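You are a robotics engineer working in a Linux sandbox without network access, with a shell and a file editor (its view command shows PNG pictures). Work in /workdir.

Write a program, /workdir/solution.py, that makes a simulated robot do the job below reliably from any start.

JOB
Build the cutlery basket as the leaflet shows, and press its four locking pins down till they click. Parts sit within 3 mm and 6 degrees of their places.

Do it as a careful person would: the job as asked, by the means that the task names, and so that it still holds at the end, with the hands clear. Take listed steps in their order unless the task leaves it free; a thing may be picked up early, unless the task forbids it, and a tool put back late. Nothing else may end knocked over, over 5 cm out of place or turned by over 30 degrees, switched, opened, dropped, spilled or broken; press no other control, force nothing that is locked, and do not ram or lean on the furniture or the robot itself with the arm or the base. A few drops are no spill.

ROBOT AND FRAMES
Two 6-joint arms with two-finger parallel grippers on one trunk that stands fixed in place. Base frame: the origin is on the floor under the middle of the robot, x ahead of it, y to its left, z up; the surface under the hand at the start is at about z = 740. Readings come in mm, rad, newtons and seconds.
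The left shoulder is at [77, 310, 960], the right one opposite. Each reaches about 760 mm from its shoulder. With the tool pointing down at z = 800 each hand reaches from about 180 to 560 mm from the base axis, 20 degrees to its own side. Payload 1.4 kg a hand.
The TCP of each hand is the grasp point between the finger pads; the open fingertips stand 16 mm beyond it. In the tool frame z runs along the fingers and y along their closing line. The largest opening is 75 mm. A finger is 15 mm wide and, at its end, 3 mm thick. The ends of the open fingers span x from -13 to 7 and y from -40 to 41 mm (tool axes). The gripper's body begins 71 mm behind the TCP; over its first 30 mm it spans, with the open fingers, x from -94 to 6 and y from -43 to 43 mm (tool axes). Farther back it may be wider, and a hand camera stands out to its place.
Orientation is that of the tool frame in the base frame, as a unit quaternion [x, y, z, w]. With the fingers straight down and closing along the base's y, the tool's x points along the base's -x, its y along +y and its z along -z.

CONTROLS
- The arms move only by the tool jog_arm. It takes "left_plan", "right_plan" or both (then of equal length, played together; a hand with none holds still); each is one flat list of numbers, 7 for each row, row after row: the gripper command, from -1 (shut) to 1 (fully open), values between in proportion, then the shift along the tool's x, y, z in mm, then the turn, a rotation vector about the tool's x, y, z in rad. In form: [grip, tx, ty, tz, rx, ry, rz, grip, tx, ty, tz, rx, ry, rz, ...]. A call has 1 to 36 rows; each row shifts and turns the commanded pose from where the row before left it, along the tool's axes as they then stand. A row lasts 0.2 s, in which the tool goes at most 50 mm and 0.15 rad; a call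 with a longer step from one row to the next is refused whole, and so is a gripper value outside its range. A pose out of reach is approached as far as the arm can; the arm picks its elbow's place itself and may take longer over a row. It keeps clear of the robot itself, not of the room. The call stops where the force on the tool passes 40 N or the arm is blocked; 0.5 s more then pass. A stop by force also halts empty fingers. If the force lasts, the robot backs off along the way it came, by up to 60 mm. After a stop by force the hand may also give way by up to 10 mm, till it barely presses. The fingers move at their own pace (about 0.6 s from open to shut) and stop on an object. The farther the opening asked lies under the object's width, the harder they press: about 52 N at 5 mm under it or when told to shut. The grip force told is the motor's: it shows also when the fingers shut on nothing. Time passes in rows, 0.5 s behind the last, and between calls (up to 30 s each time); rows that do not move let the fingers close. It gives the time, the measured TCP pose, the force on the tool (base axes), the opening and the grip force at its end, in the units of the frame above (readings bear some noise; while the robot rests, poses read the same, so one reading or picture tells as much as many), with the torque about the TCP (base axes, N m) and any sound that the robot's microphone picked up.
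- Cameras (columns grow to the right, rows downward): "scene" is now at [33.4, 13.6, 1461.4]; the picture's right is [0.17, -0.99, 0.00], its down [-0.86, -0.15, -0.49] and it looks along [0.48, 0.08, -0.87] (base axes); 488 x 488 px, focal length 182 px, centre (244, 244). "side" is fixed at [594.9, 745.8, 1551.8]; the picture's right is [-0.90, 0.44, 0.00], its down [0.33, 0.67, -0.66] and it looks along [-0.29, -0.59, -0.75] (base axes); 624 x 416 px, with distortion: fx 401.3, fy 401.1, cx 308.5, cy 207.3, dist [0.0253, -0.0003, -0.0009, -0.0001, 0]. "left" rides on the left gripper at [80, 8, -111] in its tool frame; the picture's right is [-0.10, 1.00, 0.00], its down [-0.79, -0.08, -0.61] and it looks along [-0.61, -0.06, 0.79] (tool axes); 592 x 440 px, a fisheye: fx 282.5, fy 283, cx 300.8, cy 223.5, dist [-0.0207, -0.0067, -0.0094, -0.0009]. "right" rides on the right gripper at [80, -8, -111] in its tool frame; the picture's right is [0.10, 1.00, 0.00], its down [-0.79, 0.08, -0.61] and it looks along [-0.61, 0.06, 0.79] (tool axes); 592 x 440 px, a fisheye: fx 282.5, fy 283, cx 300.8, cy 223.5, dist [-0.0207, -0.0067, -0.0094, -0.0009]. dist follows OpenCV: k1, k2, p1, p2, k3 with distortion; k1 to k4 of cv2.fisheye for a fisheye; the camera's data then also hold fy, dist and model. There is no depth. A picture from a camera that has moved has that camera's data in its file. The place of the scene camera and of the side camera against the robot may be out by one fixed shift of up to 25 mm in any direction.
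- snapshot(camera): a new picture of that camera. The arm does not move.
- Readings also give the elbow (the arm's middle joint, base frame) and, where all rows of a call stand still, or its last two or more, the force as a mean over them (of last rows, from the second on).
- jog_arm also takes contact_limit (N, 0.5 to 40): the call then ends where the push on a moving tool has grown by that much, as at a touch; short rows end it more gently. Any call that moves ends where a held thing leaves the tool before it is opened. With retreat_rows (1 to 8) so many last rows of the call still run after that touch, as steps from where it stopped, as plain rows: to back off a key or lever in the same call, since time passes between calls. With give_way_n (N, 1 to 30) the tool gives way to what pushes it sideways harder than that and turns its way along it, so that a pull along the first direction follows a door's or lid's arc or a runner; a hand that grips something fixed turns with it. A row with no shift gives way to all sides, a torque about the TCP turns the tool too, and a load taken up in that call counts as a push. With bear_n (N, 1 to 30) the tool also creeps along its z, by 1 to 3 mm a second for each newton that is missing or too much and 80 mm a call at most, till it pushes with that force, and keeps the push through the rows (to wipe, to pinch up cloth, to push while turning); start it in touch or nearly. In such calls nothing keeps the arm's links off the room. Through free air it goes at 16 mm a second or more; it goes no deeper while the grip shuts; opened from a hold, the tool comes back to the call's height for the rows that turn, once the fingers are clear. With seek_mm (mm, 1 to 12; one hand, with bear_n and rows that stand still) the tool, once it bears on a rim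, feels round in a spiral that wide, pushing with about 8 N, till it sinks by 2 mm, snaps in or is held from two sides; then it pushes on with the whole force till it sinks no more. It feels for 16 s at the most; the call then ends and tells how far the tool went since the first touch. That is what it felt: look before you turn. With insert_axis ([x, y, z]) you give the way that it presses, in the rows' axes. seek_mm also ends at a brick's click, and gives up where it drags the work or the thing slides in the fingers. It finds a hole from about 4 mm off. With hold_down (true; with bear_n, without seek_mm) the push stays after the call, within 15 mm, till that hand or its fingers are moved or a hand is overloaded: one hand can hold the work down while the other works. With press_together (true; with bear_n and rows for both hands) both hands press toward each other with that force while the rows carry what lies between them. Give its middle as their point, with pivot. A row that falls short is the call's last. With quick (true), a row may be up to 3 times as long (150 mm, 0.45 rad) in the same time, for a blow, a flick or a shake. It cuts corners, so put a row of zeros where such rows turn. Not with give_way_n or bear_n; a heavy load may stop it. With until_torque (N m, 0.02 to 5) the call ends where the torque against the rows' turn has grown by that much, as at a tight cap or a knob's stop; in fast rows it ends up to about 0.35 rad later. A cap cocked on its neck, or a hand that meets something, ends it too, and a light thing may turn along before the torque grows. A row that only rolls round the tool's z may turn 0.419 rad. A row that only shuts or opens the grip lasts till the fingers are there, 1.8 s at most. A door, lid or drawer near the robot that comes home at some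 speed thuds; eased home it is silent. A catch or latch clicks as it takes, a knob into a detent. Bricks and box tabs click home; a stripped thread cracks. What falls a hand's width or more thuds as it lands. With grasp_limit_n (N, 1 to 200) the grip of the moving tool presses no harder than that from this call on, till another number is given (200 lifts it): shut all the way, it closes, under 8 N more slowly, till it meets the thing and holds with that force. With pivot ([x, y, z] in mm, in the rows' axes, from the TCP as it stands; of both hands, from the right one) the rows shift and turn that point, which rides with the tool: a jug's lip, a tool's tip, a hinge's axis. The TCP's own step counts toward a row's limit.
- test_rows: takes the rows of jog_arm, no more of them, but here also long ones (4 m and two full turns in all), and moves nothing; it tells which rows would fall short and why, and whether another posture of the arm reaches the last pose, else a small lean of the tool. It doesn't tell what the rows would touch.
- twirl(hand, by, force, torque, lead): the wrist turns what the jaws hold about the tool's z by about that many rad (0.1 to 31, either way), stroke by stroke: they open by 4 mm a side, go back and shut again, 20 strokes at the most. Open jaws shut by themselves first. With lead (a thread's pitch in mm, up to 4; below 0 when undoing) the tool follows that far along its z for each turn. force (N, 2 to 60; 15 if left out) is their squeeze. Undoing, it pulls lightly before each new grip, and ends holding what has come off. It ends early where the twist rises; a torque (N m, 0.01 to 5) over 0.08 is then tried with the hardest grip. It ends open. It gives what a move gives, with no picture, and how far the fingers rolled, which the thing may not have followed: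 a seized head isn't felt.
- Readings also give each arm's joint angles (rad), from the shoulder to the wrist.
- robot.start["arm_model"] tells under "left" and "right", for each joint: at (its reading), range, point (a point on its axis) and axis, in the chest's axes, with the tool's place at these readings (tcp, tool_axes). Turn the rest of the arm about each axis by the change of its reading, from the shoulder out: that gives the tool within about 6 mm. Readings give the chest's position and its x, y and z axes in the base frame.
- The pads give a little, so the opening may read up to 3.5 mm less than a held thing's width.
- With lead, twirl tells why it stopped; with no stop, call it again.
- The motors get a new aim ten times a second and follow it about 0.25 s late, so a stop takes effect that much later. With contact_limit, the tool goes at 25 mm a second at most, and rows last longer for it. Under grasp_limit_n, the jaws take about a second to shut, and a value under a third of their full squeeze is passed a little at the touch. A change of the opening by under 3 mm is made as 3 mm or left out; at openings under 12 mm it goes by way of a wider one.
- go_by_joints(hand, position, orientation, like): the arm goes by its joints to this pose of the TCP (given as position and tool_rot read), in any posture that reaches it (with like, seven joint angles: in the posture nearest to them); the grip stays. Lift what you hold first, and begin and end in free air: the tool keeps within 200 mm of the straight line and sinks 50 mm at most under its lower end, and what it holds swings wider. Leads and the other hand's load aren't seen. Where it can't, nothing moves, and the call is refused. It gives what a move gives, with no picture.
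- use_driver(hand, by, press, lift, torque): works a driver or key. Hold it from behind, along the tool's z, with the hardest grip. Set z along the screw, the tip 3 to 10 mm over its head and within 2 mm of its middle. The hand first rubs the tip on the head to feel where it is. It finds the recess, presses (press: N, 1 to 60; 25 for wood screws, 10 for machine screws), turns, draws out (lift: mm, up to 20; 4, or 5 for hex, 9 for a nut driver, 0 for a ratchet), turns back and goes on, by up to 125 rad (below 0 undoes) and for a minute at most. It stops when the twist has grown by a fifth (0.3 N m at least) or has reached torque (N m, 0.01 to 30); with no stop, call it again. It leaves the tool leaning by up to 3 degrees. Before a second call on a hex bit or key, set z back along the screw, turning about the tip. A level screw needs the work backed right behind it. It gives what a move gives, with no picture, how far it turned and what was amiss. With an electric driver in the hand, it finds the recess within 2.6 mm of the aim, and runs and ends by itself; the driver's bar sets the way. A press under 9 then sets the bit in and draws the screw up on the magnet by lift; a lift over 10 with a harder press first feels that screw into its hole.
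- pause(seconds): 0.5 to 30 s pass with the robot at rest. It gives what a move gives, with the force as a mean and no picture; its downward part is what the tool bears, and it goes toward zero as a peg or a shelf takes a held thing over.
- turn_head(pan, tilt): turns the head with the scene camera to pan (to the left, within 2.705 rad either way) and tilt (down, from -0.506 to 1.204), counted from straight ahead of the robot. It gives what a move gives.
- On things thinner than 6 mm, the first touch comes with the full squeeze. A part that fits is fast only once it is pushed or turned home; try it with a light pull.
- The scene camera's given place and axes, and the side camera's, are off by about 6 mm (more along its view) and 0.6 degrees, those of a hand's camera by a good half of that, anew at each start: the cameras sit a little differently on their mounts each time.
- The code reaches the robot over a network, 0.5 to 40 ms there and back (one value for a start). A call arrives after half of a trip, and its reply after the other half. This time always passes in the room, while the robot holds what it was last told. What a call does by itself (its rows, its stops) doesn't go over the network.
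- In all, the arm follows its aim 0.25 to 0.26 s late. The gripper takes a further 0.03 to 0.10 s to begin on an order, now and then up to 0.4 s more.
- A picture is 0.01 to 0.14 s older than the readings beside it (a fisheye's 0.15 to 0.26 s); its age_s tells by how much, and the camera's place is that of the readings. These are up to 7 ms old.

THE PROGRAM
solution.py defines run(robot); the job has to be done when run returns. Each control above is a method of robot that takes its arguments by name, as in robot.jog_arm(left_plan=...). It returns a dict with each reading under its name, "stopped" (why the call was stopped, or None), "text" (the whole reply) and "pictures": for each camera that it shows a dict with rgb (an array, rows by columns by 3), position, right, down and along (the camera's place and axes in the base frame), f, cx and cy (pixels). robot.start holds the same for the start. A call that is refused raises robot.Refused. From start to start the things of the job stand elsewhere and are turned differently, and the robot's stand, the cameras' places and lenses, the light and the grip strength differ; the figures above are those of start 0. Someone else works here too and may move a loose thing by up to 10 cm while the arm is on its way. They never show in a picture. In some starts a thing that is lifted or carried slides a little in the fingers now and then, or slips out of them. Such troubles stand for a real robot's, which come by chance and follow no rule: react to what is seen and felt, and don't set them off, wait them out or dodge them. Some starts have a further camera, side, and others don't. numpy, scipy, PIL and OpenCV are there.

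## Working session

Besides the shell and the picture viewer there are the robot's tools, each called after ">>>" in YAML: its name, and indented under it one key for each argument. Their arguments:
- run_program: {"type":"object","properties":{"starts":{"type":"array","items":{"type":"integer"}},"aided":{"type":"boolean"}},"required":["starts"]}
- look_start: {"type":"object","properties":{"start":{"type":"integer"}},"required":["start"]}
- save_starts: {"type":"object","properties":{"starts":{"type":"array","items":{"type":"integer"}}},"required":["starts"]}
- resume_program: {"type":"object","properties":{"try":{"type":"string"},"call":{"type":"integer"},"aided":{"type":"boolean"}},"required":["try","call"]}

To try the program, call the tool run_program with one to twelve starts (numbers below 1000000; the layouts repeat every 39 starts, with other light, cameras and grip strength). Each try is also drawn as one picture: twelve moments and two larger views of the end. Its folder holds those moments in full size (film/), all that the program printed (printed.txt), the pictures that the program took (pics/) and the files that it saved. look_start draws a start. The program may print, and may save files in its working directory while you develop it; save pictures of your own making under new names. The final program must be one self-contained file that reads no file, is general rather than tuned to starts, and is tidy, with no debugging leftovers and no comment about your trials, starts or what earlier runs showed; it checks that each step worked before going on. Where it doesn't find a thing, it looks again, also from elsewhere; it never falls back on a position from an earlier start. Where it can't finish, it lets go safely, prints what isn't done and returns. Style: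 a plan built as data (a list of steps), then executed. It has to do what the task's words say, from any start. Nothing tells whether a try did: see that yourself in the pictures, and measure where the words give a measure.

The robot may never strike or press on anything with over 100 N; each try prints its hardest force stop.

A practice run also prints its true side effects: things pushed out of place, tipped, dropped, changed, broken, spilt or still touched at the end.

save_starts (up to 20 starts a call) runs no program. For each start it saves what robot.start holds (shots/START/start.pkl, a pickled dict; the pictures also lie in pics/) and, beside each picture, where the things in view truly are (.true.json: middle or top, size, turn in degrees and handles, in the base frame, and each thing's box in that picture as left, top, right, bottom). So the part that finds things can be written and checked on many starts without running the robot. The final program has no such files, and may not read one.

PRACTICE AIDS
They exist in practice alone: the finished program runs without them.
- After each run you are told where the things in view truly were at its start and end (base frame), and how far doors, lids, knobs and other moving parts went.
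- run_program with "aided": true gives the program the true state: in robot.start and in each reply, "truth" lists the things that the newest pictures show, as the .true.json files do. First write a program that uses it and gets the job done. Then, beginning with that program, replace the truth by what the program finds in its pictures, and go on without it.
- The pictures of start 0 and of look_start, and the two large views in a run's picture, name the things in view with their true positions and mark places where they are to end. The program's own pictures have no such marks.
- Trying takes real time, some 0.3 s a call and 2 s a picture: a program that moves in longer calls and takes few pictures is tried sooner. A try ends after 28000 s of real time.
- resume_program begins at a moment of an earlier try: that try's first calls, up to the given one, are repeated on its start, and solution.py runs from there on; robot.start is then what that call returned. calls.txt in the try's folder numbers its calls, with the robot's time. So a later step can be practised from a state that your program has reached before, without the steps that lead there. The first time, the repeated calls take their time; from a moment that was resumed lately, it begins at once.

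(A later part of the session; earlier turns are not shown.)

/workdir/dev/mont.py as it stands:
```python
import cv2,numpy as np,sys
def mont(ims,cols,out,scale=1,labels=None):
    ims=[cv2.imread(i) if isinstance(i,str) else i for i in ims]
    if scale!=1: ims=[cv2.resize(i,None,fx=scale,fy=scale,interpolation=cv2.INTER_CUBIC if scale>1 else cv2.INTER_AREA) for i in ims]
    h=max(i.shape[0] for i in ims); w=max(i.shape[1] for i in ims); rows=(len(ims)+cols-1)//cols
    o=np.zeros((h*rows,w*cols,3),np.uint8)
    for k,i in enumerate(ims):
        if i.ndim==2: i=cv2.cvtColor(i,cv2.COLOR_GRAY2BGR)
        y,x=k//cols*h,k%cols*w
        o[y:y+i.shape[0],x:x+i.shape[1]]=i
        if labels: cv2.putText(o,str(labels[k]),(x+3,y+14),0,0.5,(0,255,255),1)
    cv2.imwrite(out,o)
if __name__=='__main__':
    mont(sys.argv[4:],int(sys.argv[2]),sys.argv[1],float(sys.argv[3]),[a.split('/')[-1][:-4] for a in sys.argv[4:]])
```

>>> run_program:
  starts: [113,114,194,126,128,140,143,138,121,122,129,131]
  aided: true

```text
start 113: the program ran to its end; ended at 1110 s after 646 calls; force stops 0; side effects: none; picture: runs/031_start113/film.png
truly, at the start (base frame, mm): cutlery basket middle [572.0, -105.0, 775.0], turned 87.0 degrees; long divider middle [490.0, 169.0, 782.0], turned 1.0 degrees; long divider middle [491.0, 124.0, 782.0], turned 1.0 degrees; short divider middle [488.0, 304.0, 782.0], turned 1.0 degrees; short divider middle [489.0, 259.0, 782.0], turned 1.0 degrees; short divider middle [490.0, 214.0, 782.0], turned 1.0 degrees; top rail middle [470.0, -430.0, 751.0], turned -3.0 degrees; corner post middle [396.0, -399.0, 784.0], turned -93.0 degrees; corner post middle [446.0, -402.0, 784.0], turned -93.0 degrees; corner post middle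 [496.0, -404.0, 784.0], turned -93.0 degrees; corner post middle [655.0, -415.0, 775.0], turned -80.0 degrees; locking pin middle [393.0, -453.0, 797.0], turned -92.0 degrees; locking pin middle [443.0, -454.0, 797.0], turned -93.0 degrees; locking pin middle [493.0, -458.0, 797.0], turned -93.0 degrees; locking pin middle [545.0, -460.0, 797.0], turned -93.0 degrees; divider tray middle [490.0, 214.0, 752.0], turned -89.0 degrees
truly, at the end (base frame, mm): cutlery basket middle [409.0, -75.0, 775.0], turned 90.0 degrees; long divider middle [441.0, -75.0, 783.0], turned -90.0 degrees; long divider middle [375.0, -75.0, 783.0], turned -90.0 degrees; short divider middle [409.0, -75.0, 783.0], turned 0.0 degrees; short divider middle [408.0, -142.0, 783.0], turned 0.0 degrees; short divider middle [408.0, -8.0, 783.0], turned 0.0 degrees; top rail middle [408.0, -76.0, 862.0], turned 90.0 degrees; corner post middle [500.0, 50.0, 832.0], turned 22.0 degrees; corner post middle [318.0, 51.0, 832.0], turned -101.0 degrees; corner post middle [317.0, -201.0, 832.0], turned -105.0 degrees; corner post middle [500.0, -201.0, 832.0], turned -112.0 degrees; locking pin middle [500.0, -201.0, 835.0], turned -58.0 degrees; locking pin middle [318.0, -201.0, 835.0], turned -30.0 degrees; locking pin middle [318.0, 51.0, 835.0], turned -29.0 degrees; locking pin middle [500.0, 51.0, 835.0], turned -31.0 degrees; rail tray middle [469.0, -430.0, 762.0], turned -93.0 degrees
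The basket is built and its four pins are locked.
1109.8 247 2074

start 114: the program ran to its end; ended at 1331 s after 737 calls; force stops 0; side effects: none; picture: runs/031_start114/film.png
truly, at the start (base frame, mm): cutlery basket middle [361.0, -1.0, 775.0], turned -16.0 degrees; long divider middle [393.0, 250.0, 782.0], turned -1.0 degrees; long divider middle [392.0, 205.0, 782.0], turned -1.0 degrees; short divider middle [395.0, 385.0, 782.0], turned -1.0 degrees; short divider middle [394.0, 340.0, 782.0], turned -1.0 degrees; short divider middle [393.0, 295.0, 782.0], turned -1.0 degrees; top rail middle [367.0, -335.0, 751.0], turned 2.0 degrees; corner post middle [291.0, -310.0, 784.0], turned -88.0 degrees; corner post middle [314.0, -166.0, 751.0], turned -178.0 degrees; corner post middle [406.0, -170.0, 751.0], turned 48.0 degrees; corner post middle [384.0, -255.0, 765.0], turned -50.0 degrees; locking pin middle [293.0, -366.0, 797.0], turned -88.0 degrees; locking pin middle [343.0, -364.0, 797.0], turned -88.0 degrees; locking pin middle [393.0, -363.0, 797.0], turned -88.0 degrees; locking pin middle [444.0, -359.0, 797.0], turned -88.0 degrees; rail tray middle [367.0, -335.0, 762.0], turned -88.0 degrees
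truly, at the end (base frame, mm): 
The basket is built and its four pins are locked.
1331.5 271 2409

start 194: the program ran to its end; ended at 1011 s after 615 calls; force stops 0; side effects: none; picture: runs/031_start194/film.png
truly, at the start (base frame, mm): cutlery basket middle [386.0, -84.0, 775.0], turned -76.0 degrees; long divider middle [406.0, 225.0, 782.0], turned 5.0 degrees; long divider middle [410.0, 180.0, 782.0], turned 5.0 degrees; short divider middle [395.0, 359.0, 782.0], turned 5.0 degrees; short divider middle [398.0, 314.0, 782.0], turned 5.0 degrees; short divider middle [402.0, 269.0, 782.0], turned 5.0 degrees; top rail middle [373.0, -431.0, 751.0], turned 0.0 degrees; corner post middle [298.0, -404.0, 784.0], turned -90.0 degrees; corner post middle [348.0, -404.0, 784.0], turned -90.0 degrees; corner post middle [398.0, -404.0, 784.0], turned -90.0 degrees; corner post middle [448.0, -405.0, 784.0], turned -90.0 degrees; locking pin middle [299.0, -456.0, 797.0], turned -90.0 degrees; locking pin middle [348.0, -458.0, 797.0], turned -90.0 degrees; locking pin middle [398.0, -457.0, 797.0], turned -90.0 degrees; locking pin middle [448.0, -459.0, 797.0], turned -90.0 degrees; rail tray middle [373.0, -431.0, 762.0], turned -90.0 degrees
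truly, at the end (base frame, mm): cutlery basket middle [334.0, -38.0, 775.0], turned -90.0 degrees; long divider middle [367.0, -38.0, 783.0], turned -90.0 degrees; long divider middle [301.0, -38.0, 783.0], turned -90.0 degrees; short divider middle [334.0, -39.0, 783.0], turned 0.0 degrees; short divider middle [334.0, 29.0, 783.0], turned 0.0 degrees; short divider middle [334.0, -105.0, 783.0], turned 0.0 degrees; top rail middle [334.0, -38.0, 862.0], turned 90.0 degrees; corner post middle [426.0, 88.0, 832.0], turned 22.0 degrees; corner post middle [243.0, -164.0, 832.0], turned -90.0 degrees; corner post middle [244.0, 88.0, 832.0], turned -135.0 degrees; corner post middle [425.0, -164.0, 832.0], turned -87.0 degrees; locking pin middle [243.0, -164.0, 835.0], turned -15.0 degrees; locking pin middle [243.0, 88.0, 835.0], turned 15.0 degrees; locking pin middle [425.0, -164.0, 835.0], turned -45.0 degrees; locking pin middle [425.0, 88.0, 835.0], turned -33.0 degrees; rail tray middle [373.0, -431.0, 762.0], turned -90.0 degrees
The basket is built and its four pins are locked.
1010.6 234 1916

start 126: the program ran to its end; ended at 1469 s after 801 calls; force stops 0; side effects: none; picture: runs/031_start126/film.png
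truly, at the start (base frame, mm): cutlery basket middle [601.0, -28.0, 775.0], turned -96.0 degrees; long divider middle [520.0, 241.0, 782.0], turned -3.0 degrees; long divider middle [518.0, 196.0, 782.0], turned -3.0 degrees; short divider middle [527.0, 376.0, 782.0], turned -3.0 degrees; short divider middle [525.0, 331.0, 782.0], turned -3.0 degrees; short divider middle [523.0, 286.0, 782.0], turned -3.0 degrees; top rail middle [535.0, -340.0, 751.0], turned 0.0 degrees; corner post middle [409.0, -365.0, 772.0], turned 141.0 degrees; corner post middle [456.0, -261.0, 765.0], turned 171.0 degrees; corner post middle [418.0, -244.0, 769.0], turned 173.0 degrees; corner post middle [736.0, -224.0, 766.0], turned 34.0 degrees; locking pin middle [460.0, -369.0, 797.0], turned -90.0 degrees; locking pin middle [510.0, -369.0, 797.0], turned -90.0 degrees; locking pin middle [560.0, -369.0, 797.0], turned -90.0 degrees; locking pin middle [611.0, -367.0, 797.0], turned -90.0 degrees; divider tray middle [523.0, 286.0, 752.0], turned -93.0 degrees
truly, at the end (base frame, mm): cutlery basket middle [455.0, -13.0, 775.0], turned -90.0 degrees; long divider middle [488.0, -13.0, 783.0], turned -90.0 degrees; long divider middle [422.0, -13.0, 783.0], turned -90.0 degrees; short divider middle [454.0, -80.0, 783.0], turned 0.0 degrees; short divider middle [455.0, -13.0, 783.0], turned 0.0 degrees; short divider middle [455.0, 54.0, 783.0], turned 0.0 degrees; top rail middle [455.0, -13.0, 862.0], turned 89.0 degrees; corner post middle [545.0, -140.0, 832.0], turned -81.0 degrees; corner post middle [365.0, 113.0, 832.0], turned 53.0 degrees; corner post middle [547.0, 112.0, 832.0], turned 126.0 degrees; corner post middle [363.0, -139.0, 832.0], turned -82.0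 degrees; locking pin middle [545.0, -140.0, 835.0], turned -60.0 degrees; locking pin middle [365.0, 113.0, 835.0], turned -1.0 degrees; locking pin middle [547.0, 112.0, 835.0], turned -46.0 degrees; locking pin middle [363.0, -139.0, 835.0], turned -45.0 degrees; rail tray middle [535.0, -340.0, 762.0], turned -90.0 degrees
Setback: no hand can take a post to its seat
Setback: no hand can take a post to its seat
Setback: no hand can take a post to its seat
Setback: no hand can take a post to its seat
Setback: the right arm was stopped in row 4 (right hand): the arm was blocked; the commanded pose is now the measured one
The basket is built and its four pins are locked.
1469.4 293 2719

start 128: the program ran to its end; ended at 1309 s after 741 calls; force stops 0; side effects: none; picture: runs/031_start128/film.png
truly, at the start (base frame, mm): cutlery basket middle [532.0, 37.0, 775.0], turned -75.0 degrees; long divider middle [542.0, 310.0, 782.0], turned 1.0 degrees; long divider middle [542.0, 265.0, 782.0], turned 1.0 degrees; short divider middle [541.0, 445.0, 782.0], turned 1.0 degrees; short divider middle [541.0, 400.0, 782.0], turned 1.0 degrees; short divider middle [542.0, 355.0, 782.0], turned 1.0 degrees; top rail middle [518.0, -285.0, 751.0], turned 0.0 degrees; corner post middle [443.0, -259.0, 784.0], turned -90.0 degrees; corner post middle [493.0, -258.0, 784.0], turned -90.0 degrees; corner post middle [463.0, -206.0, 765.0], turned 170.0 degrees; corner post middle [593.0, -258.0, 784.0], turned -90.0 degrees; locking pin middle [444.0, -314.0, 797.0], turned -90.0 degrees; locking pin middle [494.0, -314.0, 797.0], turned -90.0 degrees; locking pin middle [543.0, -314.0, 797.0], turned -90.0 degrees; locking pin middle [595.0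, -312.0, 797.0], turned -90.0 degrees; divider tray middle [542.0, 355.0, 752.0], turned -89.0 degrees
truly, at the end (base frame, mm): cutlery basket middle [449.0, 4.0, 775.0], turned -96.0 degrees; long divider middle [482.0, 1.0, 783.0], turned -96.0 degrees; long divider middle [416.0, 8.0, 783.0], turned -96.0 degrees; short divider middle [449.0, 4.0, 783.0], turned -6.0 degrees; short divider middle [441.0, -62.0, 783.0], turned -6.0 degrees; short divider middle [456.0, 71.0, 783.0], turned -6.0 degrees; top rail middle [449.0, 5.0, 862.0], turned 84.0 degrees; corner post middle [372.0, 140.0, 832.0], turned -29.0 degrees; corner post middle [525.0, -131.0, 832.0], turned -112.0 degrees; corner post middle [553.0, 119.0, 833.0], turned 50.0 degrees; corner post middle [344.0, -111.0, 832.0], turned -50.0 degrees; locking pin middle [525.0, -131.0, 835.0], turned -66.0 degrees; locking pin middle [553.0, 119.0, 835.0], turned -52.0 degrees; locking pin middle [344.0, -111.0, 835.0], turned -36.0 degrees; locking pin middle [372.0, 140.0, 836.0], turned -37.0 degrees; divider tray middle [542.0, 355.0, 752.0], turned -89.0 degrees
Setback: the short divider isn't where it was
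Setback: the left arm was stopped in row 10 (left hand): the held thing left the tool; the commanded pose is now the measured one
Setback: the short divider isn't where it was
Setback: the pin isn't where it was
Setback: the right arm was stopped in row 4 (right hand): the arm was blocked; the commanded pose is now the measured one
The basket is built and its four pins are locked.
1309.1 266 2314

start 140: the program ran to its end; ended at 1211 s after 691 calls; force stops 0; side effects: none; picture: runs/031_start140/film.png
truly, at the start (base frame, mm): cutlery basket middle [510.0, -54.0, 775.0], turned -76.0 degrees; long divider middle [562.0, 222.0, 782.0], turned 1.0 degrees; long divider middle [563.0, 177.0, 782.0], turned 1.0 degrees; short divider middle [560.0, 357.0, 782.0], turned 1.0 degrees; short divider middle [560.0, 312.0, 782.0], turned 1.0 degrees; short divider middle [561.0, 267.0, 782.0], turned 1.0 degrees; top rail middle [540.0, -401.0, 751.0], turned 3.0 degrees; corner post middle [464.0, -378.0, 784.0], turned -87.0 degrees; corner post middle [514.0, -376.0, 784.0], turned -87.0 degrees; corner post middle [664.0, -247.0, 775.0], turned 70.0 degrees; corner post middle [668.0, -373.0, 769.0], turned -86.0 degrees; locking pin middle [467.0, -434.0, 797.0], turned -87.0 degrees; locking pin middle [517.0, -431.0, 797.0], turned -87.0 degrees; locking pin middle [566.0, -429.0, 797.0], turned -87.0 degrees; locking pin middle [618.0, -424.0, 797.0], turned -87.0 degrees; divider tray middle [561.0, 267.0, 752.0], turned -89.0 degrees
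truly, at the end (base frame, mm): cutlery basket middle [462.0, -26.0, 775.0], turned -88.0 degrees; long divider middle [495.0, -25.0, 783.0], turned -88.0 degrees; long divider middle [429.0, -27.0, 783.0], turned -88.0 degrees; short divider middle [460.0, 41.0, 783.0], turned 2.0 degrees; short divider middle [464.0, -93.0, 783.0], turned 1.0 degrees; short divider middle [462.0, -26.0, 783.0], turned 2.0 degrees; top rail middle [461.0, -27.0, 862.0], turned 91.0 degrees; corner post middle [367.0, 97.0, 832.0], turned -21.0 degrees; corner post middle [556.0, -150.0, 832.0], turned -65.0 degrees; corner post middle [549.0, 102.0, 832.0], turned 114.0 degrees; corner post middle [374.0, -155.0, 832.0], turned -66.0 degrees; locking pin middle [556.0, -150.0, 835.0], turned -43.0 degrees; locking pin middle [374.0, -155.0, 835.0], turned -28.0 degrees; locking pin middle [549.0, 102.0, 835.0], turned -44.0 degrees; locking pin middle [367.0, 97.0, 836.0], turned -15.0 degrees; rail tray middle [540.0, -402.0, 762.0], turned -87.0 degrees
The basket is built and its four pins are locked.
1210.9 262 2221

start 143: the program ran to its end; ended at 1174 s after 673 calls; force stops 0; side effects: none; picture: runs/031_start143/film.png
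truly, at the start (base frame, mm): cutlery basket middle [536.0, 44.0, 775.0], turned -89.0 degrees; long divider middle [542.0, 314.0, 782.0], turned -7.0 degrees; long divider middle [537.0, 270.0, 782.0], turned -7.0 degrees; short divider middle [557.0, 449.0, 782.0], turned -7.0 degrees; short divider middle [552.0, 404.0, 782.0], turned -7.0 degrees; short divider middle [547.0, 359.0, 782.0], turned -7.0 degrees; top rail middle [535.0, -290.0, 751.0], turned 0.0 degrees; corner post middle [460.0, -263.0, 784.0], turned -90.0 degrees; corner post middle [510.0, -263.0, 784.0], turned -90.0 degrees; corner post middle [575.0, -125.0, 768.0], turned -120.0 degrees; corner post middle [525.0, -146.0, 775.0], turned 166.0 degrees; locking pin middle [461.0, -319.0, 797.0], turned -90.0 degrees; locking pin middle [510.0, -319.0, 797.0], turned -90.0 degrees; locking pin middle [560.0, -319.0, 797.0], turned -90.0 degrees; locking pin middle [611.0, -317.0, 797.0], turned -90.0 degrees; divider tray middle [547.0, 359.0, 752.0], turned -97.0 degrees
truly, at the end (base frame, mm): cutlery basket middle [465.0, -3.0, 775.0], turned -89.0 degrees; long divider middle [432.0, -3.0, 783.0], turned -89.0 degrees; long divider middle [498.0, -2.0, 783.0], turned -89.0 degrees; short divider middle [466.0, -70.0, 783.0], turned 1.0 degrees; short divider middle [465.0, -3.0, 783.0], turned 1.0 degrees; short divider middle [464.0, 64.0, 783.0], turned 1.0 degrees; top rail middle [466.0, -4.0, 862.0], turned 91.0 degrees; corner post middle [372.0, 121.0, 832.0], turned -22.0 degrees; corner post middle [559.0, -128.0, 832.0], turned -61.0 degrees; corner post middle [377.0, -131.0, 832.0], turned 135.0 degrees; corner post middle [554.0, 124.0, 832.0], turned -92.0 degrees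; locking pin middle [377.0, -131.0, 835.0], turned -44.0 degrees; locking pin middle [559.0, -128.0, 835.0], turned -74.0 degrees; locking pin middle [554.0, 124.0, 835.0], turned -44.0 degrees; locking pin middle [372.0, 121.0, 835.0], turned -30.0 degrees; divider tray middle [547.0, 359.0, 752.0], turned -97.0 degrees
Setback: the right arm was stopped in row 4 (right hand): the arm was blocked; the commanded pose is now the measured one
The basket is built and its four pins are locked.
1174.1 250 2169

start 138: the program ran to its end; ended at 1238 s after 743 calls; force stops 0; side effects: none; picture: runs/031_start138/film.png
truly, at the start (base frame, mm): cutlery basket middle [467.0, -112.0, 775.0], turned 169.0 degrees; long divider middle [452.0, 174.0, 782.0], turned 3.0 degrees; long divider middle [455.0, 129.0, 782.0], turned 3.0 degrees; short divider middle [445.0, 309.0, 782.0], turned 3.0 degrees; short divider middle [448.0, 264.0, 782.0], turned 3.0 degrees; short divider middle [450.0, 219.0, 782.0], turned 3.0 degrees; top rail middle [433.0, -447.0, 751.0], turned 1.0 degrees; corner post middle [358.0, -421.0, 784.0], turned -89.0 degrees; corner post middle [473.0, -298.0, 775.0], turned -176.0 degrees; corner post middle [458.0, -420.0, 784.0], turned -89.0 degrees; corner post middle [525.0, -297.0, 775.0], turned 19.0 degrees; locking pin middle [359.0, -477.0, 797.0], turned -89.0 degrees; locking pin middle [408.0, -476.0, 797.0], turned -89.0 degrees; locking pin middle [458.0, -476.0, 797.0], turned -89.0 degrees; locking pin middle [507.0, -474.0, 797.0], turned -89.0 degrees; divider tray middle [450.0, 219.0, 752.0], turned -87.0 degrees
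truly, at the end (base frame, mm): cutlery basket middle [389.0, -94.0, 775.0], turned 172.0 degrees; long divider middle [394.0, -61.0, 783.0], turned -8.0 degrees; long divider middle [385.0, -126.0, 783.0], turned -8.0 degrees; short divider middle [455.0, -103.0, 783.0], turned -98.0 degrees; short divider middle [389.0, -94.0, 783.0], turned -98.0 degrees; short divider middle [323.0, -85.0, 783.0], turned -98.0 degrees; top rail middle [389.0, -94.0, 862.0], turned -8.0 degrees; corner post middle [251.0, -167.0, 832.0], turned -78.0 degrees; corner post middle [276.0, 13.0, 832.0], turned -165.0 degrees; corner post middle [526.0, -21.0, 832.0], turned -51.0 degrees; corner post middle [501.0, -201.0, 832.0], turned 0.0 degrees; locking pin middle [276.0, 13.0, 835.0], turned 7.0 degrees; locking pin middle [501.0, -201.0, 835.0], turned -52.0 degrees; locking pin middle [526.0, -21.0, 835.0], turned -23.0 degrees; locking pin middle [252.0, -167.0, 835.0], turned -22.0 degrees; rail tray middle [433.0, -447.0, 762.0], turned -89.0 degrees
Setback: the basket isn't where it was
Setback: the left arm can't reach the seat of the long divider
Setback: the left arm can't reach the seat of the long divider
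The basket is built and its four pins are locked.
1238.1 279 2301

start 121: the program ran to its end; ended at 1512 s after 858 calls; force stops 0; side effects: none; picture: runs/031_start121/film.png
truly, at the start (base frame, mm): cutlery basket middle [386.0, 82.0, 775.0], turned -175.0 degrees; long divider middle [436.0, 324.0, 782.0], turned -2.0 degrees; long divider middle [434.0, 279.0, 782.0], turned -2.0 degrees; short divider middle [440.0, 459.0, 782.0], turned -2.0 degrees; short divider middle [439.0, 414.0, 782.0], turned -2.0 degrees; short divider middle [437.0, 369.0, 782.0], turned -2.0 degrees; top rail middle [441.0, -246.0, 751.0], turned 5.0 degrees; corner post middle [364.0, -226.0, 784.0], turned -85.0 degrees; corner post middle [366.0, -88.0, 751.0], turned -39.0 degrees; corner post middle [586.0, -58.0, 751.0], turned 172.0 degrees; corner post middle [555.0, -64.0, 751.0], turned 0.0 degrees; locking pin middle [369.0, -281.0, 797.0], turned -85.0 degrees; locking pin middle [419.0, -277.0, 797.0], turned -85.0 degrees; locking pin middle [468.0, -273.0, 797.0], turned -85.0 degrees; locking pin middle [519.0, -267.0, 797.0], turned -85.0 degrees; rail tray middle [441.0, -246.0, 762.0], turned -85.0 degrees
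truly, at the end (base frame, mm): cutlery basket middle [363.0, 46.0, 775.0], turned 90.0 degrees; long divider middle [330.0, 46.0, 783.0], turned -90.0 degrees; long divider middle [396.0, 46.0, 783.0], turned -90.0 degrees; short divider middle [363.0, -21.0, 783.0], turned 0.0 degrees; short divider middle [363.0, 46.0, 783.0], turned 0.0 degrees; short divider middle [363.0, 113.0, 783.0], turned 0.0 degrees; top rail middle [363.0, 45.0, 862.0], turned 90.0 degrees; corner post middle [455.0, 171.0, 832.0], turned -67.0 degrees; corner post middle [453.0, -81.0, 832.0], turned -169.0 degrees; corner post middle [272.0, 172.0, 832.0], turned 112.0 degrees; corner post middle [271.0, -80.0, 832.0], turned -23.0 degrees; locking pin middle [271.0, -80.0, 835.0], turned -45.0 degrees; locking pin middle [453.0, -81.0, 835.0], turned -75.0 degrees; locking pin middle [273.0, 172.0, 835.0], turned -15.0 degrees; locking pin middle [455.0, 171.0, 835.0], turned -57.0 degrees; divider tray middle [437.0, 369.0, 752.0], turned -92.0 degrees
The basket is built and its four pins are locked.
1512.4 342 2909

start 122: the program ran to its end; ended at 1382 s after 792 calls; force stops 0; side effects: none; picture: runs/031_start122/film.png
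truly, at the start (base frame, mm): cutlery basket middle [358.0, 14.0, 775.0], turned -171.0 degrees; long divider middle [351.0, 277.0, 782.0], turned 8.0 degrees; long divider middle [358.0, 233.0, 782.0], turned 8.0 degrees; short divider middle [332.0, 411.0, 782.0], turned 8.0 degrees; short divider middle [339.0, 367.0, 782.0], turned 8.0 degrees; short divider middle [345.0, 322.0, 782.0], turned 8.0 degrees; top rail middle [335.0, -290.0, 751.0], turned 0.0 degrees; corner post middle [260.0, -263.0, 784.0], turned -90.0 degrees; corner post middle [361.0, -124.0, 751.0], turned -47.0 degrees; corner post middle [307.0, -367.0, 764.0], turned 45.0 degrees; corner post middle [491.0, -145.0, 775.0], turned 111.0 degrees; locking pin middle [261.0, -319.0, 797.0], turned -90.0 degrees; locking pin middle [310.0, -319.0, 797.0], turned -90.0 degrees; locking pin middle [360.0, -319.0, 797.0], turned -90.0 degrees; locking pin middle [411.0, -317.0, 797.0], turned -90.0 degrees; divider tray middle [345.0, 322.0, 752.0], turned -82.0 degrees
truly, at the end (base frame, mm): cutlery basket middle [357.0, 13.0, 775.0], turned -171.0 degrees; long divider middle [352.0, 46.0, 783.0], turned 9.0 degrees; long divider middle [362.0, -19.0, 783.0], turned 9.0 degrees; short divider middle [290.0, 2.0, 783.0], turned -81.0 degrees; short divider middle [356.0, 13.0, 783.0], turned -81.0 degrees; short divider middle [423.0, 23.0, 783.0], turned -81.0 degrees; top rail middle [357.0, 13.0, 862.0], turned 9.0 degrees; corner post middle [218.0, 83.0, 832.0], turned -157.0 degrees; corner post middle [467.0, 123.0, 832.0], turned -176.0 degrees; corner post middle [496.0, -57.0, 832.0], turned 146.0 degrees; corner post middle [247.0, -97.0, 832.0], turned 152.0 degrees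; locking pin middle [218.0, 83.0, 835.0], turned -36.0 degrees; locking pin middle [247.0, -96.0, 835.0], turned -143.0 degrees; locking pin middle [467.0, 123.0, 835.0], turned -66.0 degrees; locking pin middle [496.0, -57.0, 835.0], turned -66.0 degrees; divider tray middle [345.0, 322.0, 752.0], turned -82.0 degrees
Setback: the post isn't in its seat
Setback: the left arm was stopped in row 11 (left hand): the held thing left the tool; the commanded pose is now the measured one
Setback: the left arm was stopped in row 8 (left hand): the held thing left the tool; the commanded pose is now the measured one
Setback: the right arm was stopped in row 4 (right hand): the arm was blocked; the commanded pose is now the measured one
Setback: the right arm can't reach its goal
The basket is built and its four pins are locked.
1382.3 294 2457

start 129: the program ran to its end; ended at 862 s after 451 calls; force stops 0; side effects: none; picture: runs/031_start129/film.png
truly, at the start (base frame, mm): cutlery basket middle [407.0, 78.0, 775.0], turned -87.0 degrees; long divider middle [377.0, 353.0, 782.0], turned -1.0 degrees; long divider middle [376.0, 308.0, 782.0], turned -1.0 degrees; short divider middle [380.0, 488.0, 782.0], turned -1.0 degrees; short divider middle [379.0, 443.0, 782.0], turned -1.0 degrees; short divider middle [378.0, 398.0, 782.0], turned -1.0 degrees; top rail middle [381.0, -238.0, 751.0], turned -1.0 degrees; corner post middle [306.0, -209.0, 784.0], turned -91.0 degrees; corner post middle [356.0, -210.0, 784.0], turned -91.0 degrees; corner post middle [582.0, -308.0, 751.0], turned -126.0 degrees; corner post middle [586.0, -110.0, 763.0], turned -77.0 degrees; locking pin middle [306.0, -265.0, 797.0], turned -91.0 degrees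; locking pin middle [355.0, -266.0, 797.0], turned -91.0 degrees; locking pin middle [405.0, -267.0, 797.0], turned -91.0 degrees; locking pin middle [457.0, -266.0, 797.0], turned -91.0 degrees; rail tray middle [381.0, -238.0, 762.0], turned -91.0 degrees
truly, at the end (base frame, mm): cutlery basket middle [332.0, 62.0, 775.0], turned -90.0 degrees; long divider middle [299.0, 63.0, 783.0], turned -90.0 degrees; long divider middle [365.0, 63.0, 783.0], turned -90.0 degrees; short divider middle [394.0, 438.0, 766.0], turned -1.0 degrees; short divider middle [333.0, 62.0, 783.0], turned 0.0 degrees; short divider middle [332.0, 130.0, 783.0], turned 0.0 degrees; top rail middle [381.0, -238.0, 751.0], turned -1.0 degrees; corner post middle [306.0, -209.0, 784.0], turned -91.0 degrees; corner post middle [356.0, -210.0, 784.0], turned -91.0 degrees; corner post middle [455.0, -213.0, 784.0], turned 21.0 degrees; corner post middle [405.0, -210.0, 784.0], turned -174.0 degrees; locking pin middle [306.0, -265.0, 797.0], turned -91.0 degrees; locking pin middle [356.0, -266.0, 797.0], turned -91.0 degrees; locking pin middle [405.0, -267.0, 797.0], turned -91.0 degrees; locking pin middle [457.0, -266.0, 797.0], turned -91.0 degrees; divider tray middle [379.0, 400.0, 752.0], turned -91.0 degrees
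Setback: the left arm can't reach the seat of the post
Setback: the left arm was stopped in row 7 (left hand): the held thing left the tool; the commanded pose is now the measured one
Setback: the fingers don't get round the short divider
Setback: the fingers don't get round the short divider
Setback: the fingers don't get round the short divider
Setback: the fingers don't get round the short divider
Setback: the fingers don't get round the short divider
Setback: the fingers don't get round the short divider
Not done: fit short divider 3 of 3; fit post 1 of 4; fit post 2 of 4; fit post 3 of 4; fit post 4 of 4; fit rail 1 of 1; fit pin 1 of 4; fit pin 2 of 4; fit pin 3 of 4; fit pin 4 of 4; press pin 1 of 4 till it clicks; press pin 2 of 4 till it clicks; press pin 3 of 4 till it clicks; press pin 4 of 4 till it clicks; check the basket; take the hands away
862.2 174 1594

start 131: the program ran to its end; ended at 1511 s after 821 calls; force stops 0; side effects: basket base is still touched; picture: runs/031_start131/film.png
truly, at the start (base frame, mm): cutlery basket middle [387.0, -67.0, 775.0], turned 3.0 degrees; long divider middle [371.0, 204.0, 782.0], turned 2.0 degrees; long divider middle [372.0, 159.0, 782.0], turned 2.0 degrees; short divider middle [365.0, 339.0, 782.0], turned 2.0 degrees; short divider middle [367.0, 294.0, 782.0], turned 2.0 degrees; short divider middle [369.0, 249.0, 782.0], turned 2.0 degrees; top rail middle [378.0, -395.0, 751.0], turned 6.0 degrees; corner post middle [301.0, -376.0, 784.0], turned -84.0 degrees; corner post middle [365.0, -243.0, 751.0], turned 115.0 degrees; corner post middle [400.0, -365.0, 784.0], turned -84.0 degrees; corner post middle [570.0, -277.0, 763.0], turned -78.0 degrees; locking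 pin middle [308.0, -432.0, 797.0], turned -84.0 degrees; locking pin middle [357.0, -426.0, 797.0], turned -84.0 degrees; locking pin middle [406.0, -421.0, 797.0], turned -84.0 degrees; locking pin middle [457.0, -413.0, 797.0], turned -84.0 degrees; rail tray middle [378.0, -395.0, 762.0], turned -84.0 degrees
truly, at the end (base frame, mm): cutlery basket middle [292.0, -510.0, 830.0], turned -57.0 degrees; long divider middle [322.0, -495.0, 837.0], turned -57.0 degrees; long divider middle [266.0, -531.0, 837.0], turned -57.0 degrees; short divider middle [260.0, -462.0, 865.0], turned -147.0 degrees; short divider middle [294.0, -513.0, 837.0], turned -147.0 degrees; short divider middle [327.0, -564.0, 809.0], turned -147.0 degrees; top rail middle [313.0, -541.0, 908.0], turned -57.0 degrees; corner post middle [444.0, -577.0, 830.0], turned -33.0 degrees; corner post middle [291.0, -676.0, 830.0], turned -82.0 degrees; corner post middle [321.0, -385.0, 935.0], turned 53.0 degrees; corner post middle [167.0, -483.0, 935.0], turned -82.0 degrees; locking pin middle [233.0, -547.0, 850.0], turned 67.0 degrees; locking pin middle [170.0, -488.0, 949.0], turned -73.0 degrees; locking pin middle [446.0, -581.0, 840.0], turned -88.0 degrees; locking pin middle [294.0, -681.0, 845.0], turned -120.0 degrees; rail tray middle [378.0, -395.0, 762.0], turned -84.0 degrees
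Setback: the right arm was stopped in row 11 (right hand): the held thing left the tool; the commanded pose is now the measured one
Setback: the right arm was stopped in row 13 (right hand): the held thing left the tool; the commanded pose is now the measured one
Setback: the basket isn't where it was
Setback: the basket is lost
Setback: the basket is lost
Setback: the basket is lost
Setback: the basket is lost
Setback: the basket is lost
Not done: fit pin 4 of 4; press pin 1 of 4 till it clicks; press pin 2 of 4 till it clicks; press pin 3 of 4 till it clicks; press pin 4 of 4 till it clicks; check the basket; take the hands away
1511.0 322 2979
```

```bash
cd /workdir/runs/031_start131; grep -n "TAKE\|FIT\|PRINT\|TEXT\|SEEK\|FOUND\|POSTS\|loose\|TRUEMOVE" log.txt | cut -c1-220 | tail -48
```

```text
304:[688|359] TAKE post right cost 2.5 at [ 453.  -357.9  785.6] tool z [0.11, 0.23, -0.97] phi -15 grip [-3.4  0.  11.2] 42 q [-0.2  0.6  1.8  0.6  1.3 -1.3]
312:[724|368] FIT post seat [ 518.9 -147.7  833.7] basket
334:[763|394] TAKE post right cost 3.4 at [ 302.5 -375.8  785.6] tool z [0.18, -0.47, -0.86] phi -30 grip [-3.6  0.  10.2] 42 q [-0.2  0.   2.6  0.1  2.   1. ]
340:[788|402] FIT post seat [508.   34.1 833.8] basket
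360:[820|424] TAKE post right cost 2.0 at [ 352.1 -370.3  785.6] tool z [-0.0, -0.0, -1.0] phi 0 grip [-3.  0. 12.] 42 q [-0.1  0.4  2.1  0.6  1.6 -0.8]
368:[839|433] FIT post seat [ 267.4 -164.1  834.2] basket
388:[870|455] TAKE post right cost 10.4 at [ 536.6 -203.6  751.4] tool z [0.17, 0.61, -0.77] phi 50 grip [ 7.3  0.  20. ] 42 q [ 0.   0.8  1.6  0.4  0.9 -1.2]
394:[908|462] FIT post seat [ 347.  -318.1  766.1] rail tray
407:[936|478] TAKE post right cost 5.1 at [ 346.2 -317.5  765.9] tool z [0.06, -0.39, -0.92] phi -40 grip [-7.4  0.  20.2] 42 q [ 0.4  0.5  2.3  0.4  2.  -1.3]
413:[954|485] FIT post seat [255.8  17.7 834.4] basket
431:[983|505] TAKE rail right cost 3.0 at [ 381.  -393.6  744. ] tool z [-0.0, 0.0, -1.0] phi 0 grip [ -3.  -97.2  18. ] 32 q [-0.5  0.8  1.7  0.7  1.6 -0.6]
441:[1006|516] FIT rail seat [387.6 -66.1 857.2] basket
489:[1068|568] TAKE pin right cost 1.9 at [ 461.  -414.1  749.4] tool z [0.32, -0.07, -0.94] phi -20 grip [-4.9  0.  94.6] 40 q [-0.3  0.5  1.8  0.5  1.6 -0.1]
499:[1093|580] FIT pin seat [ 519.7 -147.1  797.8] basket
533:[1142|621] TAKE pin right cost 3.0 at [ 409.9 -418.1  749.5] tool z [0.6, -0.21, -0.78] phi -40 grip [-6.2  0.  92.7] 40 q [-0.4  0.1  2.4 -0.1  1.6  0.1]
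541:[1166|631] FIT pin seat [507.5  33.4 798.1] basket
575:[1216|672] TAKE pin right cost 1.7 at [ 359.5 -424.7  749.4] tool z [0.15, -0.04, -0.99] phi -10 grip [-4.   0.  95.4] 40 q [-0.4  0.3  2.   0.6  1.6 -0. ]
583:[1239|682] FIT pin seat [ 267.9 -164.2  798.5] basket
619:[1291|726] TAKE pin right cost 1.7 at [ 310.  -430.7  749.7] tool z [0.14, -0.04, -0.99] phi -10 grip [-4.   0.  95.4] 40 q [-0.5  0.2  2.2  0.6  1.6 -0.1]
627:[1315|736] FIT pin seat [256.3  17.4 798.9] basket
628:[1318|737]   TEXT heard: thud
629:[1318|737]   TEXT stopped in row 13 (right hand): the held thing left the tool; the commanded pose is now the measured one
630:[1318|737] PRINT Setback: the right arm was stopped in row 13 (right hand): the held thing left the tool; the commanded pose is now the measured one
633:[1322|741] SEEK pin [ 364.5 -143.   887.5]
647:[1370|763]   loose [(0.62, [310.0, -146.0, 762.0])]
649:[1381|765]   loose [(0.8, [421.0, -158.0, 746.0])]
650:[1381|765] POSTS [([421.0, -158.0, 746.0], 34), ([268.0, -164.0, 799.0], 0), ([508.0, 34.0, 796.0], 0), ([519.0, -148.0, 800.0], 1)]
651:[1381|765] FOUND pin [ 422.1 -156.9  745.9]
652:[1381|765] TAKE pin right cost 5.9 at [ 422.1 -156.9  745.9] tool z [0.07, 0.06, -1.0] phi 30 grip [ 0.4  0.  96.7] 40 q [0.4 0.4 1.9 0.6 1.6 0.2]
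660:[1407|774] FIT pin seat [256.   17.7 798.7] basket
661:[1412|776]   TRUEMOVE cutlery basket [387. -67. 775.] [309.  29. 838.]
663:[1412|776] PRINT Setback: the basket isn't where it was
665:[1415|779] SEEK basket [387.5 -64.8 740.7]
666:[1425|782]   TRUEMOVE cutlery basket [309.  29. 838.] [ 304. -462.  896.]
671:[1429|784] PRINT Setback: the basket is lost
673:[1435|787] SEEK basket [387.5 -64.8 740.7]
674:[1442|790]   TRUEMOVE cutlery basket [ 304. -462.  896.] [ 305. -466.  896.]
679:[1446|792] PRINT Setback: the basket is lost
681:[1452|795] SEEK basket [387.5 -64.8 740.7]
686:[1463|800] PRINT Setback: the basket is lost
688:[1469|803] SEEK basket [387.5 -64.8 740.7]
689:[1475|806]   TRUEMOVE cutlery basket [ 305. -466.  896.] [ 301. -465.  892.]
694:[1478|808] PRINT Setback: the basket is lost
696:[1485|811] SEEK basket [387.5 -64.8 740.7]
698:[1495|816]   TRUEMOVE cutlery basket [ 301. -465.  892.] [ 301. -463.  894.]
702:[1495|816] PRINT Setback: the basket is lost
703:[1495|816] PRINT Not done: fit pin 4 of 4; press pin 1 of 4 till it clicks; press pin 2 of 4 till it clicks; press pin 3 of 4 till it clicks; press pin 4 of 4 till it clicks; check the basket; take the hands away
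705:[1511|821] PRINT 1511.0 322 2979
```

View /workdir/runs/031_start131/film.png

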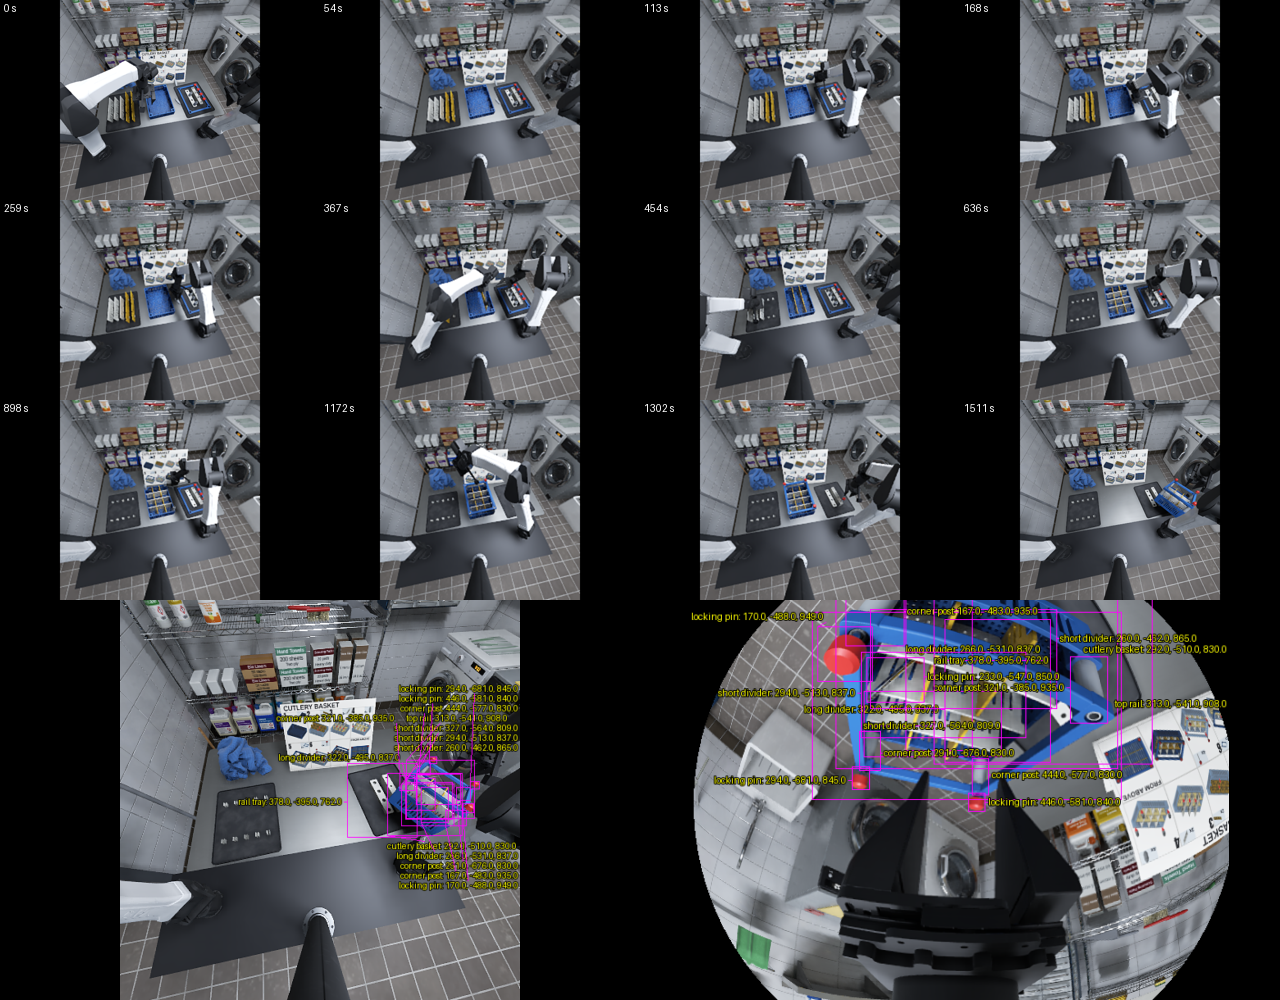

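```bash
cd /workdir/runs/031_start131; sed -n 619,668p log.txt | cut -c1-230; ls v3*.jpg | head -30
```

```text
[1291|726] TAKE pin right cost 1.7 at [ 310.  -430.7  749.7] tool z [0.14, -0.04, -0.99] phi -10 grip [-4.   0.  95.4] 40 q [-0.5  0.2  2.2  0.6  1.6 -0.1]
[1302|729]   v294 r ba:114/0.66(2.1) pi:58/0.83 t-e [-0.  -0.3 -1.3] tilt 3
[1305|730]   run 0 [-1.8  1.4 -1.6] 
[1305|731]   v295 r ba:102/0.62 pi:61/0.85 t-e [ 0.  -0.2 -1.2] tilt 3
[1307|732]   run 0 [-0.3  0.5  0.3] 
[1307|733]   v296 r ba:101/0.61 pi:61/0.83 t-e [ 0.1 -0.1 -1.1] tilt 3
[1311|734]   run 22 [ 1.6 -1.9  1. ] 
[1313|735]   grip 0 22.6
[1315|736] FIT pin seat [256.3  17.4 798.9] basket
[1318|737]   TEXT heard: thud
[1318|737]   TEXT stopped in row 13 (right hand): the held thing left the tool; the commanded pose is now the measured one
[1318|737] PRINT Setback: the right arm was stopped in row 13 (right hand): the held thing left the tool; the commanded pose is now the measured one
[1320|738]   grip 32 31.9
[1321|740]   grip 32 32.1
[1322|741] SEEK pin [ 364.5 -143.   887.5]
[1327|743]   v297 r ra:228/0.56(2.1) pi:61/0.83 
[1331|745]   v298 r pi:61/0.83 
[1336|747]   v299 r ra:194/0.82(2.1) pi:61/0.83 
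[1339|749]   v300 r pi:61/0.83 
[1343|751]   v301 r pi:61/0.83 
[1347|753]   v302 r ra:227/0.70(2.5) pi:61/0.83 
[1347|753]   sweep pin 0 False [ 364.5 -143.1  887.7] 0.12
[1347|753]   sweep pin 0 False [ 364.5 -143.1  887.7] 0.12
[1353|755]   v303 r pi:61/0.83 
[1359|757]   v304 r ra:168/0.83(1.7) pi:61/0.83 
[1362|759]   v305 r ra:265/0.79(2.4) pi:61/0.83 
[1365|761]   v306 r ra:199/0.77(2.1) pi:61/0.83 
[1370|763]   v307 r pi:61/0.83 
[1370|763]   loose [(0.62, [310.0, -146.0, 762.0])]
[1381|765]   v308 r pi:61/0.83 
[1381|765]   loose [(0.8, [421.0, -158.0, 746.0])]
[1381|765] POSTS [([421.0, -158.0, 746.0], 34), ([268.0, -164.0, 799.0], 0), ([508.0, 34.0, 796.0], 0), ([519.0, -148.0, 800.0], 1)]
[1381|765] FOUND pin [ 422.1 -156.9  745.9]
[1381|765] TAKE pin right cost 5.9 at [ 422.1 -156.9  745.9] tool z [0.07, 0.06, -1.0] phi 30 grip [ 0.4  0.  96.7] 40 q [0.4 0.4 1.9 0.6 1.6 0.2]
[1394|767]   v309 r ba:219/0.68(2.0) pi:24/0.69(1.3) t-e [-21.9 -24.5  -2.8] tilt 28
[1397|768]   run 0 [ 1.9 -0.   0.9] 
[1397|769]   v310 r ba:194/0.63(2.4) pi:20/0.62 t-e [-21.8 -24.4  -3. ] tilt 28
[1399|770]   run 0 [ 0.1 -0.5  1.9] 
[1399|771]   v311 r ba:192/0.68 pi:20/0.62 t-e [-21.8 -24.3  -3.2] tilt 28
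[1404|772]   run 22 [-0.6  0.4 -0.3] 
[1405|773]   grip 0 24.7
[1407|774] FIT pin seat [256.   17.7 798.7] basket
[1412|776]   TRUEMOVE cutlery basket [387. -67. 775.] [309.  29. 838.]
[1412|776]   v312 r ra:141/0.03! raT:22/0.95(4.4) pi*:20/0.20! pi:25/0.00! diT:63/0.79(2.2) po:26/0.00! rel [ 10.9 -26.5  83.2] sd [3.  2.7 1.8] in [-46.7   0.   84.5] t-e [  8.  -25.5 -20.7] tilt 25
[1412|776] PRINT Setback: the basket isn't where it was
[1414|778]   grip 32 32.1
[1415|779] SEEK basket [387.5 -64.8 740.7]
[1425|782]   TRUEMOVE cutlery basket [309.  29. 838.] [ 304. -462.  896.]
[1425|782]   v313 l ra:141/0.03! pi*:0/0.00! pi:25/0.00! le:33/0.78(1.9) po:26/0.00! 
[1429|784]   v314 l ra:141/0.03! pi*:0/0.00! pi:25/0.00! po:26/0.00! 
v300.jpg
v301.jpg
v302.jpg
v303.jpg
v304.jpg
v305.jpg
v306.jpg
v307.jpg
v308.jpg
v309.jpg
v310.jpg
v311.jpg
v312.jpg
v313.jpg
v314.jpg
v315.jpg
v316.jpg
v317.jpg
v318.jpg
v319.jpg
v320.jpg
v321.jpg
v322.jpg
```

```bash
cd /workdir/runs/031_start129; grep -n "" log.txt | sed -n '/FIT short/,$p' | tail -95 | cut -c1-230
```

```text
290:[662|343]   v139 r sh:56/0.90 le:31/0.87(3.3) 
291:[672|346]   v140 l sh:56/0.90 
292:[676|348]   v141 l sh:56/0.90 
293:[679|350]   v142 l sh:56/0.90 
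294:[679|350]   flat [(0.78, [392.0, 403.0, 747.0], [0.0, -0.84, 0.54])]
295:[679|350] POSTS [([333.0, 129.0, 746.0], 0), ([334.0, 61.0, 746.0], 0), ([392.0, 403.0, 747.0], 57)]
296:[679|350] FOUND short divider [391.9 403.2 747.3]
297:[679|350] TAKE short divider left cost 8.0 at [391.9 403.2 747.3] tool z [0.01, 0.31, -0.95] phi 0 grip [66.8 -9.5 19.4] 65.69999999999999 q [-0.2  0.8  1.6  0.7  1.9  1.3]
298:[696|353]   v143 l sh:136/0.77 
299:[699|354]   run 0 [ 0.8 -0.4  0. ] 
300:[699|355]   v144 l sh:126/0.69 
301:[703|356]   run 22 [  1.4  -0.8 -12.5] 
302:[703|356] PRINT Setback: the fingers don't get round the short divider
303:[704|357]   grip 32 31.9
304:[705|359]   grip 65.69999999999999 66.0
305:[708|361] TAKE short divider left cost 9.2 at [392.5 402.7 747.2] tool z [0.01, 0.54, -0.84] phi 0 grip [66.8 -9.  23. ] 65.69999999999999 q [ 0.   0.9  1.7  0.6  2.2 -1.6]
306:[718|364]   v145 l diT:54/0.98(2.3) sh:115/0.81(1.7) 
307:[720|365]   run 0 [0.3 0.8 0.9] 
308:[720|366]   v146 l sh:118/0.81 
309:[723|367]   run 0 [-0.4  2.   0.9] 
310:[723|368]   v147 l sh:115/0.81 
311:[725|369]   run 0 [0.1 0.8 1.6] 
312:[725|370]   v148 l sh:115/0.82 
313:[728|371]   run 0 [0.5 0.9 0.9] 
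314:[728|372]   v149 l sh:114/0.82 
315:[730|373]   run 0 [-0.5 -0.7 -1.9] 
316:[730|374]   v150 l sh:114/0.82 
317:[734|375]   run 22 [  0.2  -0.5 -10.2] 
318:[734|375] PRINT Setback: the fingers don't get round the short divider
319:[736|376]   grip 32 31.9
320:[737|378]   grip 65.69999999999999 66.0
321:[740|380] TAKE short divider left cost 10.6 at [391.2 403.5 747.3] tool z [0.01, 0.54, -0.84] phi 0 grip [66.8 -9.  17. ] 65.69999999999999 q [-0.1  0.8  1.7  0.6  2.2  1.4]
322:[750|383]   v151 l diT:23/0.88(2.2) sh:126/0.65(2.3) 
323:[752|384]   run 0 [1.6 1.4 3.5] 
324:[752|385]   v152 l sh:117/0.65(1.5) 
325:[755|386]   run 0 [0.3 1.6 1. ] 
326:[755|387]   v153 l sh:113/0.64 
327:[757|388]   run 0 [-0.1 -0.6 -2.1] 
328:[757|389]   v154 l sh:115/0.67 
329:[760|390]   run 0 [-1.2  2.  -0.7] 
330:[760|391]   v155 l sh:112/0.65 
331:[762|392]   run 0 [-0.3 -1.4  0.3] 
332:[762|393]   v156 l sh:113/0.65 
333:[767|394]   run 22 [ 0.8 -0.2 -9.5] 
334:[767|394] PRINT Setback: the fingers don't get round the short divider
335:[768|395]   grip 32 31.9
336:[769|397]   grip 65.69999999999999 66.0
337:[772|399] TAKE short divider left cost 10.9 at [391.8 403.  747.7] tool z [-0.0, 0.03, -1.0] phi 0 grip [66.8 -6.3 27.1] 65.69999999999999 q [-0.2  0.8  1.6  0.8  1.6 -1.8]
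338:[782|402]   v157 l sh:95/0.84(2.6) 
339:[784|403]   run 0 [1.7 2.2 1.2] 
340:[784|404]   v158 l sh:92/0.85 
341:[787|405]   run 0 [ 0.3 -0.9 -0.2] 
342:[787|406]   v159 l sh:93/0.86 
343:[789|407]   run 0 [-1.8 -0.1 -1.2] 
344:[789|408]   v160 l sh:92/0.87 
345:[792|409]   run 0 [1.5 1.2 1.5] 
346:[792|410]   v161 l sh:93/0.87 
347:[794|411]   run 0 [ 0.  -0.6 -1.5] 
348:[794|412]   v162 l sh:93/0.86 
349:[798|413]   run 22 [ -1.1  -1.  -14.8] 
350:[798|413] PRINT Setback: the fingers don't get round the short divider
351:[800|414]   grip 32 31.9
352:[801|416]   grip 65.69999999999999 66.0
353:[804|418] TAKE short divider left cost 11.5 at [391.3 405.4 746.8] tool z [-0.01, 0.05, -1.0] phi 0 grip [66.8 -9.3 21.9] 65.69999999999999 q [-0.4  0.9  1.5  0.8  1.6  1.2]
354:[814|421]   v163 l diT:41/0.98(2.6) sh:139/0.74(3.7) 
355:[817|422]   run 0 [2.3 1.7 2.3] 
356:[817|423]   v164 l sh:124/0.73(1.6) 
357:[819|424]   run 0 [-1.6 -0.7 -0.5] 
358:[819|425]   v165 l sh:124/0.77 
359:[822|426]   run 0 [ 1.4  1.9 -0.1] 
360:[822|427]   v166 l sh:124/0.75 
361:[824|428]   run 0 [-0.9 -1.5 -0.2] 
362:[824|429]   v167 l sh:125/0.76 
363:[827|430]   run 0 [-0.2 -0.2  0.3] 
364:[827|431]   v168 l sh:124/0.77 
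365:[831|432]   run 22 [  0.6  -0.2 -11.2] 
366:[831|432] PRINT Setback: the fingers don't get round the short divider
367:[832|433]   grip 32 31.9
368:[834|435]   grip 65.69999999999999 66.0
369:[836|437] TAKE short divider left cost 12.7 at [392.8 402.5 748.6] tool z [0.02, 0.74, -0.68] phi -180 grip [-66.8  -7.9  14.8] 65.69999999999999 q [-0.1  0.5  2.4  0.3  2.4  1.4]
370:[842|439]   v169 l diT:24/0.95(2.6) sh:106/0.51(2.3) 
371:[844|440]   run 0 [2.5 0.8 3. ] 
372:[844|441]   v170 l sh:80/0.56 
373:[847|442]   run 0 [1.4 0.7 1.6] 
374:[847|443]   v171 l sh:79/0.57 
375:[849|444]   run 0 [-0.4  1.3 -0.7] 
376:[849|445]   v172 l sh:80/0.56 
377:[852|446]   run 0 [-1.4 -1.4  0.2] 
378:[852|447]   v173 l sh:80/0.54 
379:[854|448]   run 0 [ 0.6 -0.5  0.1] 
380:[854|449]   v174 l sh:80/0.59 
381:[858|450]   run 22 [  0.7  -1.6 -12.4] 
382:[858|450] PRINT Setback: the fingers don't get round the short divider
383:[858|450] PRINT Not done: fit short divider 3 of 3; fit post 1 of 4; fit post 2 of 4; fit post 3 of 4; fit post 4 of 4; fit rail 1 of 1; fit pin 1 of 4; fit pin 2 of 4; fit pin 3 of 4; fit pin 4 of 4; press pin 1 of 4 till it 
384:[862|451] PRINT 862.2 174 1594
```

```bash
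cd /workdir/runs/031_start131; python3 ../../dev/mont.py /tmp/m.png 2 1 v308.jpg v309.jpg v311.jpg v312.jpg; cd ../031_start129;  python3 ../../dev/mont.py /tmp/m2.png 3 1 v141.jpg v143.jpg v144.jpg v150.jpg v162.jpg v168.jpg
```

```text
(no output)
```

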